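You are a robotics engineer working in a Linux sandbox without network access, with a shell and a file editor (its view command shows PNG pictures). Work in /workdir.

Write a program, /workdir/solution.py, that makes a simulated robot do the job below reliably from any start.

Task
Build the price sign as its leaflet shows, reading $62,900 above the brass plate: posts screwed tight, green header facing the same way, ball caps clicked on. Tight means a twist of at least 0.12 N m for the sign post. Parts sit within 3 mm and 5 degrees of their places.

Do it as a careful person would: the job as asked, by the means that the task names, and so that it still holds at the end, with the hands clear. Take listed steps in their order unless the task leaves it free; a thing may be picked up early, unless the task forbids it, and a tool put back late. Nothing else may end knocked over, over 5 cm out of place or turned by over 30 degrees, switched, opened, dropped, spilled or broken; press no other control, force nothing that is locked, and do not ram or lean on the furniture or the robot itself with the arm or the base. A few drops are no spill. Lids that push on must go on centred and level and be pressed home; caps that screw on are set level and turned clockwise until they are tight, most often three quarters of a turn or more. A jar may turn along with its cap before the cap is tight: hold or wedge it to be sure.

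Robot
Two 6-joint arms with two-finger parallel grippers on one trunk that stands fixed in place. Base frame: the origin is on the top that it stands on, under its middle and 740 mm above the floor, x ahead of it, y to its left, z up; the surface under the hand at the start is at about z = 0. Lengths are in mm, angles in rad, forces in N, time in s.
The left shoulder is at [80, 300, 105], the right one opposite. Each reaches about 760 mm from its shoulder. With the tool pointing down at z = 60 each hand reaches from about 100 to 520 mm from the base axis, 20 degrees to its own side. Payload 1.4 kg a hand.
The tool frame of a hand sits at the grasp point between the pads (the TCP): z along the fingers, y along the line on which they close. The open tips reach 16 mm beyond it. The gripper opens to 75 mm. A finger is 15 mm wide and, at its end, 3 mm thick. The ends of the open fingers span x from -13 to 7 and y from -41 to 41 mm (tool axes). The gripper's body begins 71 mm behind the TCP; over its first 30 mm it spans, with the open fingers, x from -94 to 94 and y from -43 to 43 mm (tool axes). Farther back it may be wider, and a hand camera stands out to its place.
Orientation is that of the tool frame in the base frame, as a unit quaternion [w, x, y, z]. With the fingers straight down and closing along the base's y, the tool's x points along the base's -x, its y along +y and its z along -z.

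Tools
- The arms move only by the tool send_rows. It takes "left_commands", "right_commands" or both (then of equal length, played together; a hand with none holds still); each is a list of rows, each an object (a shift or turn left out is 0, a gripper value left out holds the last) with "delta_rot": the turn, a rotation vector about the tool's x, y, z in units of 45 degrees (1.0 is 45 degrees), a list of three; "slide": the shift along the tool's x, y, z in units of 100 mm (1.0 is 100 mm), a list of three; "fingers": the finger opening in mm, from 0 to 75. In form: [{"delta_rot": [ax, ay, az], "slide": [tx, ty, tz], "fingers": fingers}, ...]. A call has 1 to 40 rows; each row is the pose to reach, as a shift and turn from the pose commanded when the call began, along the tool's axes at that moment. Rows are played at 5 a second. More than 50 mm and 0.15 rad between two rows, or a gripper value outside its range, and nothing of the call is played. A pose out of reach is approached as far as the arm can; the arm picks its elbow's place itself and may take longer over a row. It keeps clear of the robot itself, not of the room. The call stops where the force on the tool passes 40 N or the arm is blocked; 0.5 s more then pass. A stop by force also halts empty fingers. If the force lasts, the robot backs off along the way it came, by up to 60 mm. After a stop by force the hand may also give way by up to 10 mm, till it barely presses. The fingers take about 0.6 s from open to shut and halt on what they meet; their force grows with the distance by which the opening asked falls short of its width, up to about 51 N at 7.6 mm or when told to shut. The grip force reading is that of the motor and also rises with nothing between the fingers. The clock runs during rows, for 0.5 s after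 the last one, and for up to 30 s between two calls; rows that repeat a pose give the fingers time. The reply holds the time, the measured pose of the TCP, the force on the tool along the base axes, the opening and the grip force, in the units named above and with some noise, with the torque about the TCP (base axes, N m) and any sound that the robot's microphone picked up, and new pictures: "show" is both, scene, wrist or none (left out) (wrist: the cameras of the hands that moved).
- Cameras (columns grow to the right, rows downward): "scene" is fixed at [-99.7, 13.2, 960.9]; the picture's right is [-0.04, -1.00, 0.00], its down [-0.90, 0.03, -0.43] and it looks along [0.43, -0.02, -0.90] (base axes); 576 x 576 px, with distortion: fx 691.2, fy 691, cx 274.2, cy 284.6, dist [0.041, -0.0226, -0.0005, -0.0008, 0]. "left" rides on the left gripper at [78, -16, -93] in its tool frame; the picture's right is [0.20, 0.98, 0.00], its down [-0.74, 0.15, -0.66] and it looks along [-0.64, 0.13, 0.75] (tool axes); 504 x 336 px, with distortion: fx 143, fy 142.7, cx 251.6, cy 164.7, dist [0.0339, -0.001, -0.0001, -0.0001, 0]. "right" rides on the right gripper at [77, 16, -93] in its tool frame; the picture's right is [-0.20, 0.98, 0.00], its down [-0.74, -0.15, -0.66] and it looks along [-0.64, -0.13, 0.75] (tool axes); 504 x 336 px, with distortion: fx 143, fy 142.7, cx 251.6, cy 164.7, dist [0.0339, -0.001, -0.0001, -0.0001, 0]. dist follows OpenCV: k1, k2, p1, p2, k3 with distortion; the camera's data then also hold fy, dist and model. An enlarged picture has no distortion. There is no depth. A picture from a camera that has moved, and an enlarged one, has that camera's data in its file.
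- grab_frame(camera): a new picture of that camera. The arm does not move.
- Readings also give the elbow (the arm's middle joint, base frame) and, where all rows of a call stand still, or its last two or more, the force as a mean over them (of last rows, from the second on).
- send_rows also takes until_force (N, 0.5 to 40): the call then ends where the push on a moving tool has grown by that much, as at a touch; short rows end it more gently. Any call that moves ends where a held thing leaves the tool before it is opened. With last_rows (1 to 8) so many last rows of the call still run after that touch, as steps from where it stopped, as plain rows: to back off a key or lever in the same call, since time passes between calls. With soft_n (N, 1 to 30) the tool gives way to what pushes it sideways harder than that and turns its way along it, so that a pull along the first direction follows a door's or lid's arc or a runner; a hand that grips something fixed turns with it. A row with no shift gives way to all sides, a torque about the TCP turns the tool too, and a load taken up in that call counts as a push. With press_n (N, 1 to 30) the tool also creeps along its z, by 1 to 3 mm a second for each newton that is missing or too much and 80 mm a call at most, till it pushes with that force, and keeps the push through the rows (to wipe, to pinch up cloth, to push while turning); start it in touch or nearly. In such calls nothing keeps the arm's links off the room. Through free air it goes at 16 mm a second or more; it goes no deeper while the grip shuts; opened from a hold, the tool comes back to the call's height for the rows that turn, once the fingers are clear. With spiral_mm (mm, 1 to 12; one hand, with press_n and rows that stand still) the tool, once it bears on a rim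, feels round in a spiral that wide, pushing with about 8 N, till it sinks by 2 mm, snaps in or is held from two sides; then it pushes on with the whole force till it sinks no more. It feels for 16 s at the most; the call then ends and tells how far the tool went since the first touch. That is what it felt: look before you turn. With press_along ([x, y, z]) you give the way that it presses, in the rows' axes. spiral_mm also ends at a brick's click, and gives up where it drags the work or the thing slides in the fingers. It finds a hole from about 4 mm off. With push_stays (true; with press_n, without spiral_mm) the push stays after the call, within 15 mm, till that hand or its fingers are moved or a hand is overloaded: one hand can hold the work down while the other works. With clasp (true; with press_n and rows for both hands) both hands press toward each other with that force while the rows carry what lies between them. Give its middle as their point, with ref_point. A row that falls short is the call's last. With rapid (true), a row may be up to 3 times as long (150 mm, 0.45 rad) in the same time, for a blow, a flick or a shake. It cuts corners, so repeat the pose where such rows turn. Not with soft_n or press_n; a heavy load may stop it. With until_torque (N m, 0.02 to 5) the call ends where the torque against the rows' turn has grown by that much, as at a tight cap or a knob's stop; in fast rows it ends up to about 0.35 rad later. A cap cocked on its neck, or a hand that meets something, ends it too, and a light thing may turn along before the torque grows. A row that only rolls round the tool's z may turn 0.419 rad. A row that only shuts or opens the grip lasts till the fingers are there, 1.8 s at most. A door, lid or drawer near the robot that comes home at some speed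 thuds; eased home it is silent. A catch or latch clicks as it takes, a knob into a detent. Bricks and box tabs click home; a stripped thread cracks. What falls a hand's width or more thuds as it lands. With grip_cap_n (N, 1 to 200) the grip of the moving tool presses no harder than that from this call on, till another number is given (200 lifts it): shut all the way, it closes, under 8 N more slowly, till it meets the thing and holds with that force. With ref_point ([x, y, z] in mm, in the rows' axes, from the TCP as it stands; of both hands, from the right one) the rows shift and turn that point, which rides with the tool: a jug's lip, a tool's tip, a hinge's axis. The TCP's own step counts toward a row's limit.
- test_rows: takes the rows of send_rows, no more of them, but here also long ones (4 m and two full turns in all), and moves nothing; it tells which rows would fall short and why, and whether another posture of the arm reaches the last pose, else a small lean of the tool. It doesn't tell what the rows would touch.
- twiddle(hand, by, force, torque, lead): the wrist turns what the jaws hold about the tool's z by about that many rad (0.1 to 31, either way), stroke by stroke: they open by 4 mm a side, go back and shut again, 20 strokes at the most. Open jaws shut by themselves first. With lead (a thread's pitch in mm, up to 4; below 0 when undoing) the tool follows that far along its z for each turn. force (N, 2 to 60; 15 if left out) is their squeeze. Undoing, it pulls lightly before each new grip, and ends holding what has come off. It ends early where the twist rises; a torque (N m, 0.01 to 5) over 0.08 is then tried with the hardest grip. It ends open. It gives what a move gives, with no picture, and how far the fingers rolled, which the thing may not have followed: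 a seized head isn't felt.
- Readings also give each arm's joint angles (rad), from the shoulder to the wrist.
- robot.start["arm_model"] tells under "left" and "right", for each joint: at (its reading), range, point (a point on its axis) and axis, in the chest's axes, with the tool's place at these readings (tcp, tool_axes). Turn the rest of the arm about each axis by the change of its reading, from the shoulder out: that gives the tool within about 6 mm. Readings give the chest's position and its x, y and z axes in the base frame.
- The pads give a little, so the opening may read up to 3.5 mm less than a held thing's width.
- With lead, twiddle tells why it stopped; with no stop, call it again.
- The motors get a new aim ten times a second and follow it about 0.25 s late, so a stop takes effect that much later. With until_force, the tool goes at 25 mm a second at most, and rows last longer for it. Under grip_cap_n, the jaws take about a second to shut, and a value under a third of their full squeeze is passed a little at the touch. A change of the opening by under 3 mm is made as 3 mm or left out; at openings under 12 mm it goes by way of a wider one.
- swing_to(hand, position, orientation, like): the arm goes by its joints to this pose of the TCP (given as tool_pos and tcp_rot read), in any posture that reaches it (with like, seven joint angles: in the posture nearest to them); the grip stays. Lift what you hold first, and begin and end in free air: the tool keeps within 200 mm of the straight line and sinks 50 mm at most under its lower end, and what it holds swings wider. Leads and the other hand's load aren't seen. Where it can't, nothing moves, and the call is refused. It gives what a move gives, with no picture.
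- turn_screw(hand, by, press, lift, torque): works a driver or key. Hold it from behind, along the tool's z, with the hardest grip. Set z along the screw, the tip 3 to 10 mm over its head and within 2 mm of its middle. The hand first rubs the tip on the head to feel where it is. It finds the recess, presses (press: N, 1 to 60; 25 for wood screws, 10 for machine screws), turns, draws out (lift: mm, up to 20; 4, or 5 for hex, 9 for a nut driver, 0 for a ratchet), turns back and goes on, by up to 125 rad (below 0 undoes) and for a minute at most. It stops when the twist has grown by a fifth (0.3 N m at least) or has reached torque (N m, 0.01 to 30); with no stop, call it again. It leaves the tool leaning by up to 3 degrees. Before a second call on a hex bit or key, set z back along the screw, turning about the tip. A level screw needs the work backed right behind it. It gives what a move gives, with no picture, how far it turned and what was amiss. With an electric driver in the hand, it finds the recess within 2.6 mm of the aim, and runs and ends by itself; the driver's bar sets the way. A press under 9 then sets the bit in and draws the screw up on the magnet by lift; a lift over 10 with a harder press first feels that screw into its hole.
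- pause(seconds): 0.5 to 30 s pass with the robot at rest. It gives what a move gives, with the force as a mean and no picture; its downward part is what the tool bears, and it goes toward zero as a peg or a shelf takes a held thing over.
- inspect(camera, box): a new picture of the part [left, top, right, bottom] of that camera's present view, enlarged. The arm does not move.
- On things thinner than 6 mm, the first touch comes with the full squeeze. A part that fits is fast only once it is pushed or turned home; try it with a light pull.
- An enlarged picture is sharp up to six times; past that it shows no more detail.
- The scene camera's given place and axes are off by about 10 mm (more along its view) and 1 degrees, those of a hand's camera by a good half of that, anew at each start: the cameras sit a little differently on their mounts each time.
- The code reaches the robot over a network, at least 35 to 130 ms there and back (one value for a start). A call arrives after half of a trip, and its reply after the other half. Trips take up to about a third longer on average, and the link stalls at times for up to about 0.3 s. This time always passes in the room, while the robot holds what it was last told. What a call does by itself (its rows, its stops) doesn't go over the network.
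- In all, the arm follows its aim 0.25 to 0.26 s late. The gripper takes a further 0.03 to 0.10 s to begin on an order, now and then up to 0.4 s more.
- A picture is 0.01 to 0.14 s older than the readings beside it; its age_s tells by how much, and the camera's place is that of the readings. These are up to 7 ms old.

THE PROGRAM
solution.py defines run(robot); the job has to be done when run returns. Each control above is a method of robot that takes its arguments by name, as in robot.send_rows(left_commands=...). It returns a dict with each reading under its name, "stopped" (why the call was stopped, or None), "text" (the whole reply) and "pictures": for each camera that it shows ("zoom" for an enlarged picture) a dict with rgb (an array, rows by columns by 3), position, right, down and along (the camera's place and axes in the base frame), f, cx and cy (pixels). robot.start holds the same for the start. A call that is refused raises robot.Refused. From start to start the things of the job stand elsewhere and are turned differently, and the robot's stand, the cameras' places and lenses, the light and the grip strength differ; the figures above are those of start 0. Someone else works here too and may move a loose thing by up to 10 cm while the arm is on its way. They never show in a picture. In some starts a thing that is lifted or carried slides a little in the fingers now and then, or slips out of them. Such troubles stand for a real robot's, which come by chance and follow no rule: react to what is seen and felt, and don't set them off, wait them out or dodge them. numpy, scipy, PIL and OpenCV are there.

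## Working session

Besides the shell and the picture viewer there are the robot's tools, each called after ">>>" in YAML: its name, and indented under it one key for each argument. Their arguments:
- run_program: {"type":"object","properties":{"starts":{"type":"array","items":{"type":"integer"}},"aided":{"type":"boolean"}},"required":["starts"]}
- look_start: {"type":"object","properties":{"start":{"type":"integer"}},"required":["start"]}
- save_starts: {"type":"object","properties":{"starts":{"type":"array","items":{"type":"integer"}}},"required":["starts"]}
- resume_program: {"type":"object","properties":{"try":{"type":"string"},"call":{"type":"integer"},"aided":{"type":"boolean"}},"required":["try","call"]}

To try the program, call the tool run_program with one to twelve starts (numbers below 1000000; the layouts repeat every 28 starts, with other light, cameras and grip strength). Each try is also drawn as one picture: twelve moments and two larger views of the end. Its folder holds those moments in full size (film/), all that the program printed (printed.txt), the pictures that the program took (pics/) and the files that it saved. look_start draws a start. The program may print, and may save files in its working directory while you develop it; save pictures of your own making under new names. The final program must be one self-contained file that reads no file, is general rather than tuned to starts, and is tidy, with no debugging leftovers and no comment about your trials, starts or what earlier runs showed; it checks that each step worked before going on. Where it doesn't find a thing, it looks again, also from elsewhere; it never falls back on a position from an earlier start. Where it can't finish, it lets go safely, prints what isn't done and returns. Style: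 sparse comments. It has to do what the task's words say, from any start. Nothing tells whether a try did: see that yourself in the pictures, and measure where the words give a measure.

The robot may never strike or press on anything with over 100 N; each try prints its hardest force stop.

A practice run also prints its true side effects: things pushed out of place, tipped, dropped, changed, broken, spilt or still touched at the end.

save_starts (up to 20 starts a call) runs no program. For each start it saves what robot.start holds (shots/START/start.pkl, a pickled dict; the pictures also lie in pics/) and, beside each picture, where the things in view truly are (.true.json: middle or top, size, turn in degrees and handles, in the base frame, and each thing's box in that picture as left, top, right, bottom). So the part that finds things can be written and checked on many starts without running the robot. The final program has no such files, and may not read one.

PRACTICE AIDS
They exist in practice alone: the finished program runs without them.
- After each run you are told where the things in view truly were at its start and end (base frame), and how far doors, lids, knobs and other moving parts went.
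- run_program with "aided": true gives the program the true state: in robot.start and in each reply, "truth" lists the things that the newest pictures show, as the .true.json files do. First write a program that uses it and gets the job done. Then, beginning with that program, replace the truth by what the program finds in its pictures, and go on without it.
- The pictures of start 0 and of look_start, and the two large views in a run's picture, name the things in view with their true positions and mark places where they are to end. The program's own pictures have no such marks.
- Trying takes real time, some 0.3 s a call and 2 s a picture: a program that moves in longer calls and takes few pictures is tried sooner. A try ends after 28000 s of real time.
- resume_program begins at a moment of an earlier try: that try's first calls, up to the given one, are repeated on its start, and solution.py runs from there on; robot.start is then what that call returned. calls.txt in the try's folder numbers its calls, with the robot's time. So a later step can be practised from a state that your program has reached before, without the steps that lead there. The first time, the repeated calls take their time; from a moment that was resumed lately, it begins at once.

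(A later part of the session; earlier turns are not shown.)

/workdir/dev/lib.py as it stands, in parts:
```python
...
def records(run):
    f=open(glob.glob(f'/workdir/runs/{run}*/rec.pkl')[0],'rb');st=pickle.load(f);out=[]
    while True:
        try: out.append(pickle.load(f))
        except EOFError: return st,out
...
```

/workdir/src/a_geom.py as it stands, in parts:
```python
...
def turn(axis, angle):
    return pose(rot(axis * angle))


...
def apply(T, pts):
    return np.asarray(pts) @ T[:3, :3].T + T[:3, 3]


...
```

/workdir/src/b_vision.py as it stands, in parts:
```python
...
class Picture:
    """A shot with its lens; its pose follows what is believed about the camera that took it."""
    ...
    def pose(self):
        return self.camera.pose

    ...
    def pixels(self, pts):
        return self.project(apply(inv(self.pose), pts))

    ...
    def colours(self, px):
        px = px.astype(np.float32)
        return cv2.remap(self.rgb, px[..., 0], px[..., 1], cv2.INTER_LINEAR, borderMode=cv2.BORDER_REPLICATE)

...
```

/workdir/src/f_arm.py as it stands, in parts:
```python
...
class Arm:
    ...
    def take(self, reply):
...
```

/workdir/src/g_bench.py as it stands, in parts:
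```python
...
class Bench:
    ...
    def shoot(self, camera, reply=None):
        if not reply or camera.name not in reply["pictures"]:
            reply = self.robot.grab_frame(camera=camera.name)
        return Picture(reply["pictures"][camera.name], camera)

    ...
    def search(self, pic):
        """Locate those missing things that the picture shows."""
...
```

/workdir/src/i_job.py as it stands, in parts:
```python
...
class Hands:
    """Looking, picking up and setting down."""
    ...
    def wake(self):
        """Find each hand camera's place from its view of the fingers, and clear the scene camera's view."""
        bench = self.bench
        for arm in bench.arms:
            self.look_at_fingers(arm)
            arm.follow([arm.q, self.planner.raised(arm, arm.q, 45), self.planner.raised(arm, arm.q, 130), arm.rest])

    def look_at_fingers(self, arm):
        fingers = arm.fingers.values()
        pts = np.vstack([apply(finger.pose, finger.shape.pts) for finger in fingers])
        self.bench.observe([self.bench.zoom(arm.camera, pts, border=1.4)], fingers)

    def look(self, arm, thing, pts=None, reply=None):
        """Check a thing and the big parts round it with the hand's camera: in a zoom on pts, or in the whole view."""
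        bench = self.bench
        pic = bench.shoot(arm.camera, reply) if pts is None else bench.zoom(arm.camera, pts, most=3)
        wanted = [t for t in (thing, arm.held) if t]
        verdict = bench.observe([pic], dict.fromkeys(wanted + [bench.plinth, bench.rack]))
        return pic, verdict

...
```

View /workdir/v/a.png

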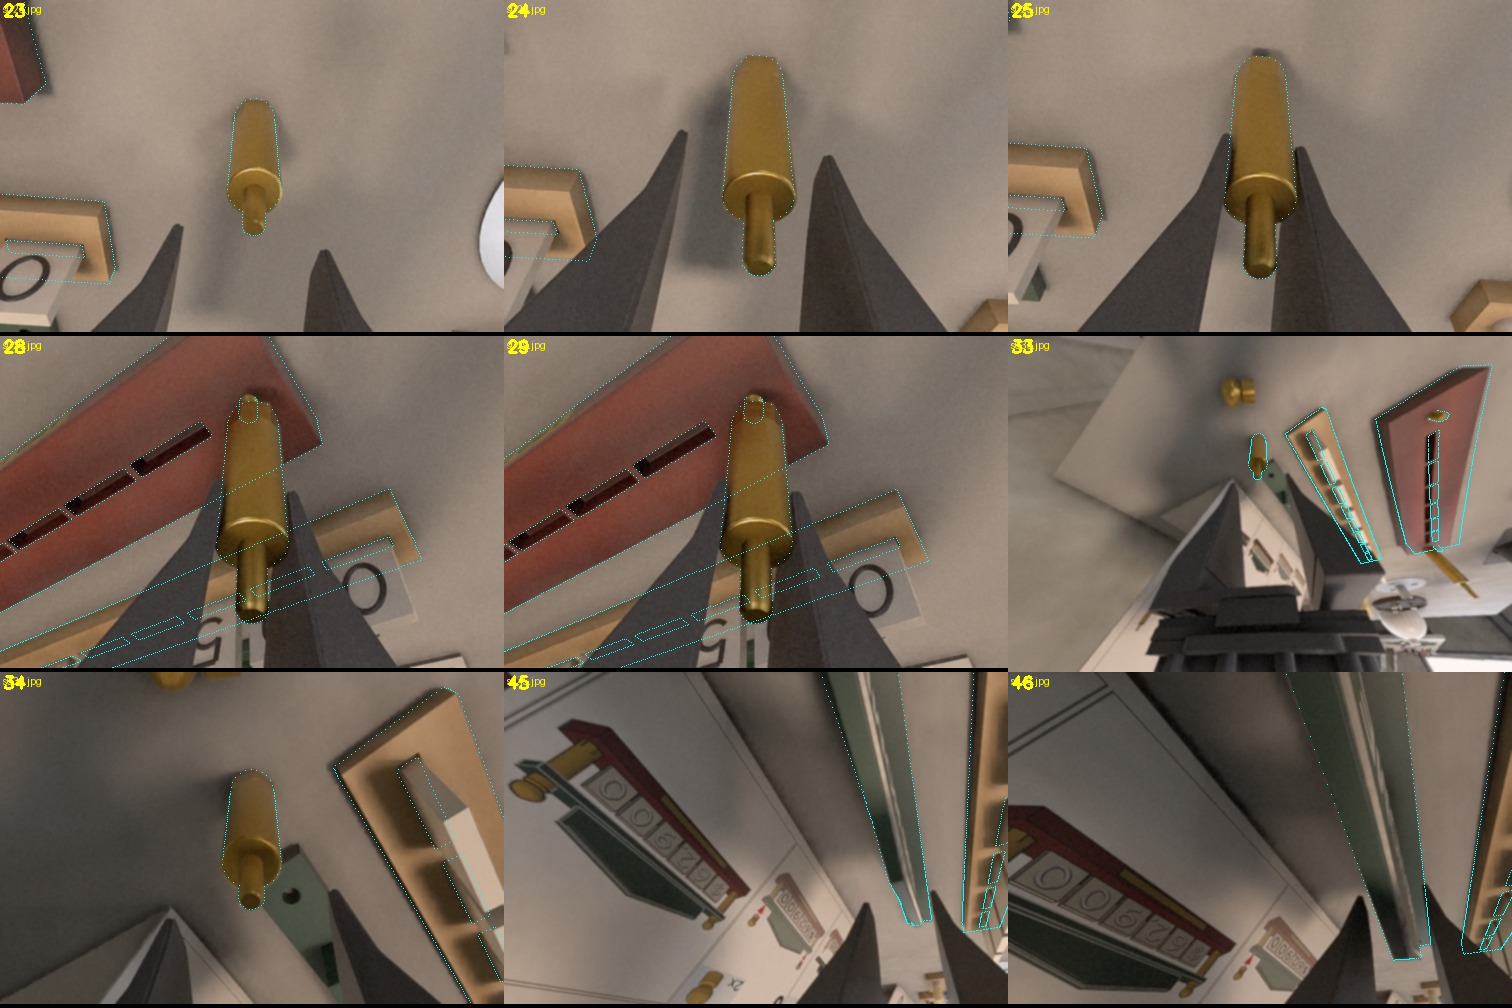

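```bash
cd /workdir && cat > dev/replay.py <<'E'
exec(open('/workdir/dev/lib.py').read())
class Replay:
    """Feeds recorded replies to the program, in order."""
    class Refused(Exception): pass
    def __init__(s,run):
        s.start,s.rec=records(run);s.i=0
    def __getattr__(s,name):
        def call(**kw):
            n,k,r=s.rec[s.i];s.i+=1
            assert n==name,(s.i,n,name)
            return r
        return call
E
cat > dev/t21.py <<'E'
exec(open('/workdir/dev/replay.py').read())
R=Replay('011');H=Hands(R);b=H.bench
for a in b.arms:
    def follow(path,a=a,**k):
        while R.rec[R.i][0]=='send_rows' and a.name+'_commands' in R.rec[R.i][1]:
            r=a.take(R.send_rows())
            if r['pictures']: break
        return r
    a.follow=follow
H.wake();pic=b.shoot(b.scene);b.search(pic)
for t in (b.plinth,b.rack,b.header):
    if t.pose[1,0]>0: t.rest=t.rest@turn(Z,np.pi)
def face(pic,T,xs,y,zs):
    x,z=np.meshgrid(xs,zs);return pic.colours(pic.pixels(apply(T,np.stack([x,0*x+y,z],-1))))
u8=lambda im:(255*(np.clip(im,0,255)/255)**.7).astype('u1')[...,::-1]
tiles=[];plates=[]
for arm,sg in zip(b.arms,(-1,1)):
    for t in (b.rack,b.plinth):
        r=arm.follow(0);H.look(arm,b.header,reply=r);p,_=H.look(arm,None,apply(t.pose,t.shape.pts))
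        if t is b.rack: tiles+=[u8(face(p,k.pose,np.arange(-21,21,.3),-4,np.arange(66,0,-.3))) for k in (b.tiles[:4] if sg<0 else b.tiles[4:])]
        else: plates.append(u8(face(p,t.pose,np.arange(-187,187,1/3),-36,np.arange(30,-4,-1/3))))
        H.look_at_fingers(arm)
    if sg<0: arm.follow(0)
a=np.hstack(tiles);w=a.shape[1]
cv2.imwrite('v/a.png',np.vstack([a]+[p[:,:w] for p in plates]))
E
python3 dev/t21.py 2>&1 | tail -5; fc-list | grep -i -E "dejavu|liberation" | head -5; python3 -c "import matplotlib;print(matplotlib.get_data_path())"; find / -name "*.ttf" 2>/dev/null | head
```

```text
Traceback (most recent call last):
  File "<string>", line 1, in <module>
    import matplotlib;print(matplotlib.get_data_path())
    ^^^^^^^^^^^^^^^^^
ModuleNotFoundError: No module named 'matplotlib'
```

View /workdir/v/a.png

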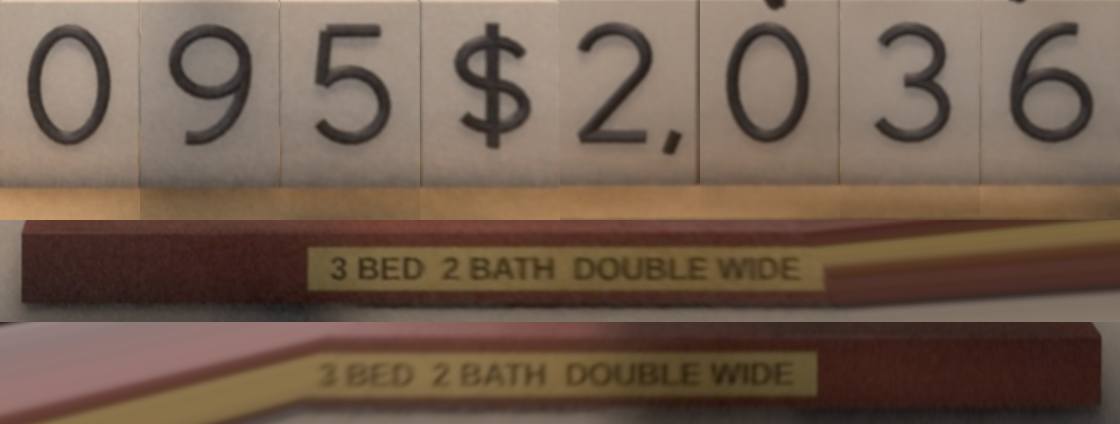

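```bash
cd /workdir && python3 - <<'E'
import cv2,json,numpy as np,pickle
ims=[]
for s in (7,10,13,15,16,21,3,12):
    st=pickle.load(open(f'shots/{s}/start.pkl','rb'));im=st['pictures']['scene']['rgb'][...,::-1]
    t=[t for t in json.load(open(f'shots/{s}/pics/000_scene.true.json'))['things'] if t['name']=='sign header'][0];l,tp,r,b=t['box'];cx,cy=(l+r)//2,(tp+b)//2
    c=cv2.getRectSubPix(np.ascontiguousarray(im),(260,70),(cx,cy));c=(255*(c/255)**.7).astype('u1');ims.append(cv2.resize(c,None,fx=2,fy=2,interpolation=cv2.INTER_CUBIC))
cv2.imwrite('v/a.png',np.vstack([np.hstack(ims[i:i+2]) for i in range(0,8,2)]))
E
cat >> dev/t21.py <<'E'
R.i=0;zs=[x[2]['pictures']['zoom'] for x in R.rec if x[0]=='inspect' and x[1]['camera']=='scene']
p=Picture(zs[2],b.scene);cv2.imwrite('v/b.png',u8(face(p,b.header.pose,np.arange(-130,130,1/3),-4,np.arange(84,0,-1/3))))
a=cv2.imread('v/a0.png');bb=cv2.imread('v/b.png');cv2.imwrite('v/a.png',np.vstack([a,np.pad(bb,((0,0),(0,a.shape[1]-bb.shape[1]),(0,0)))]))
E
cp v/a.png v/a0.png; python3 dev/t21.py 2>&1 | tail -5
```

```text
(no output)
```

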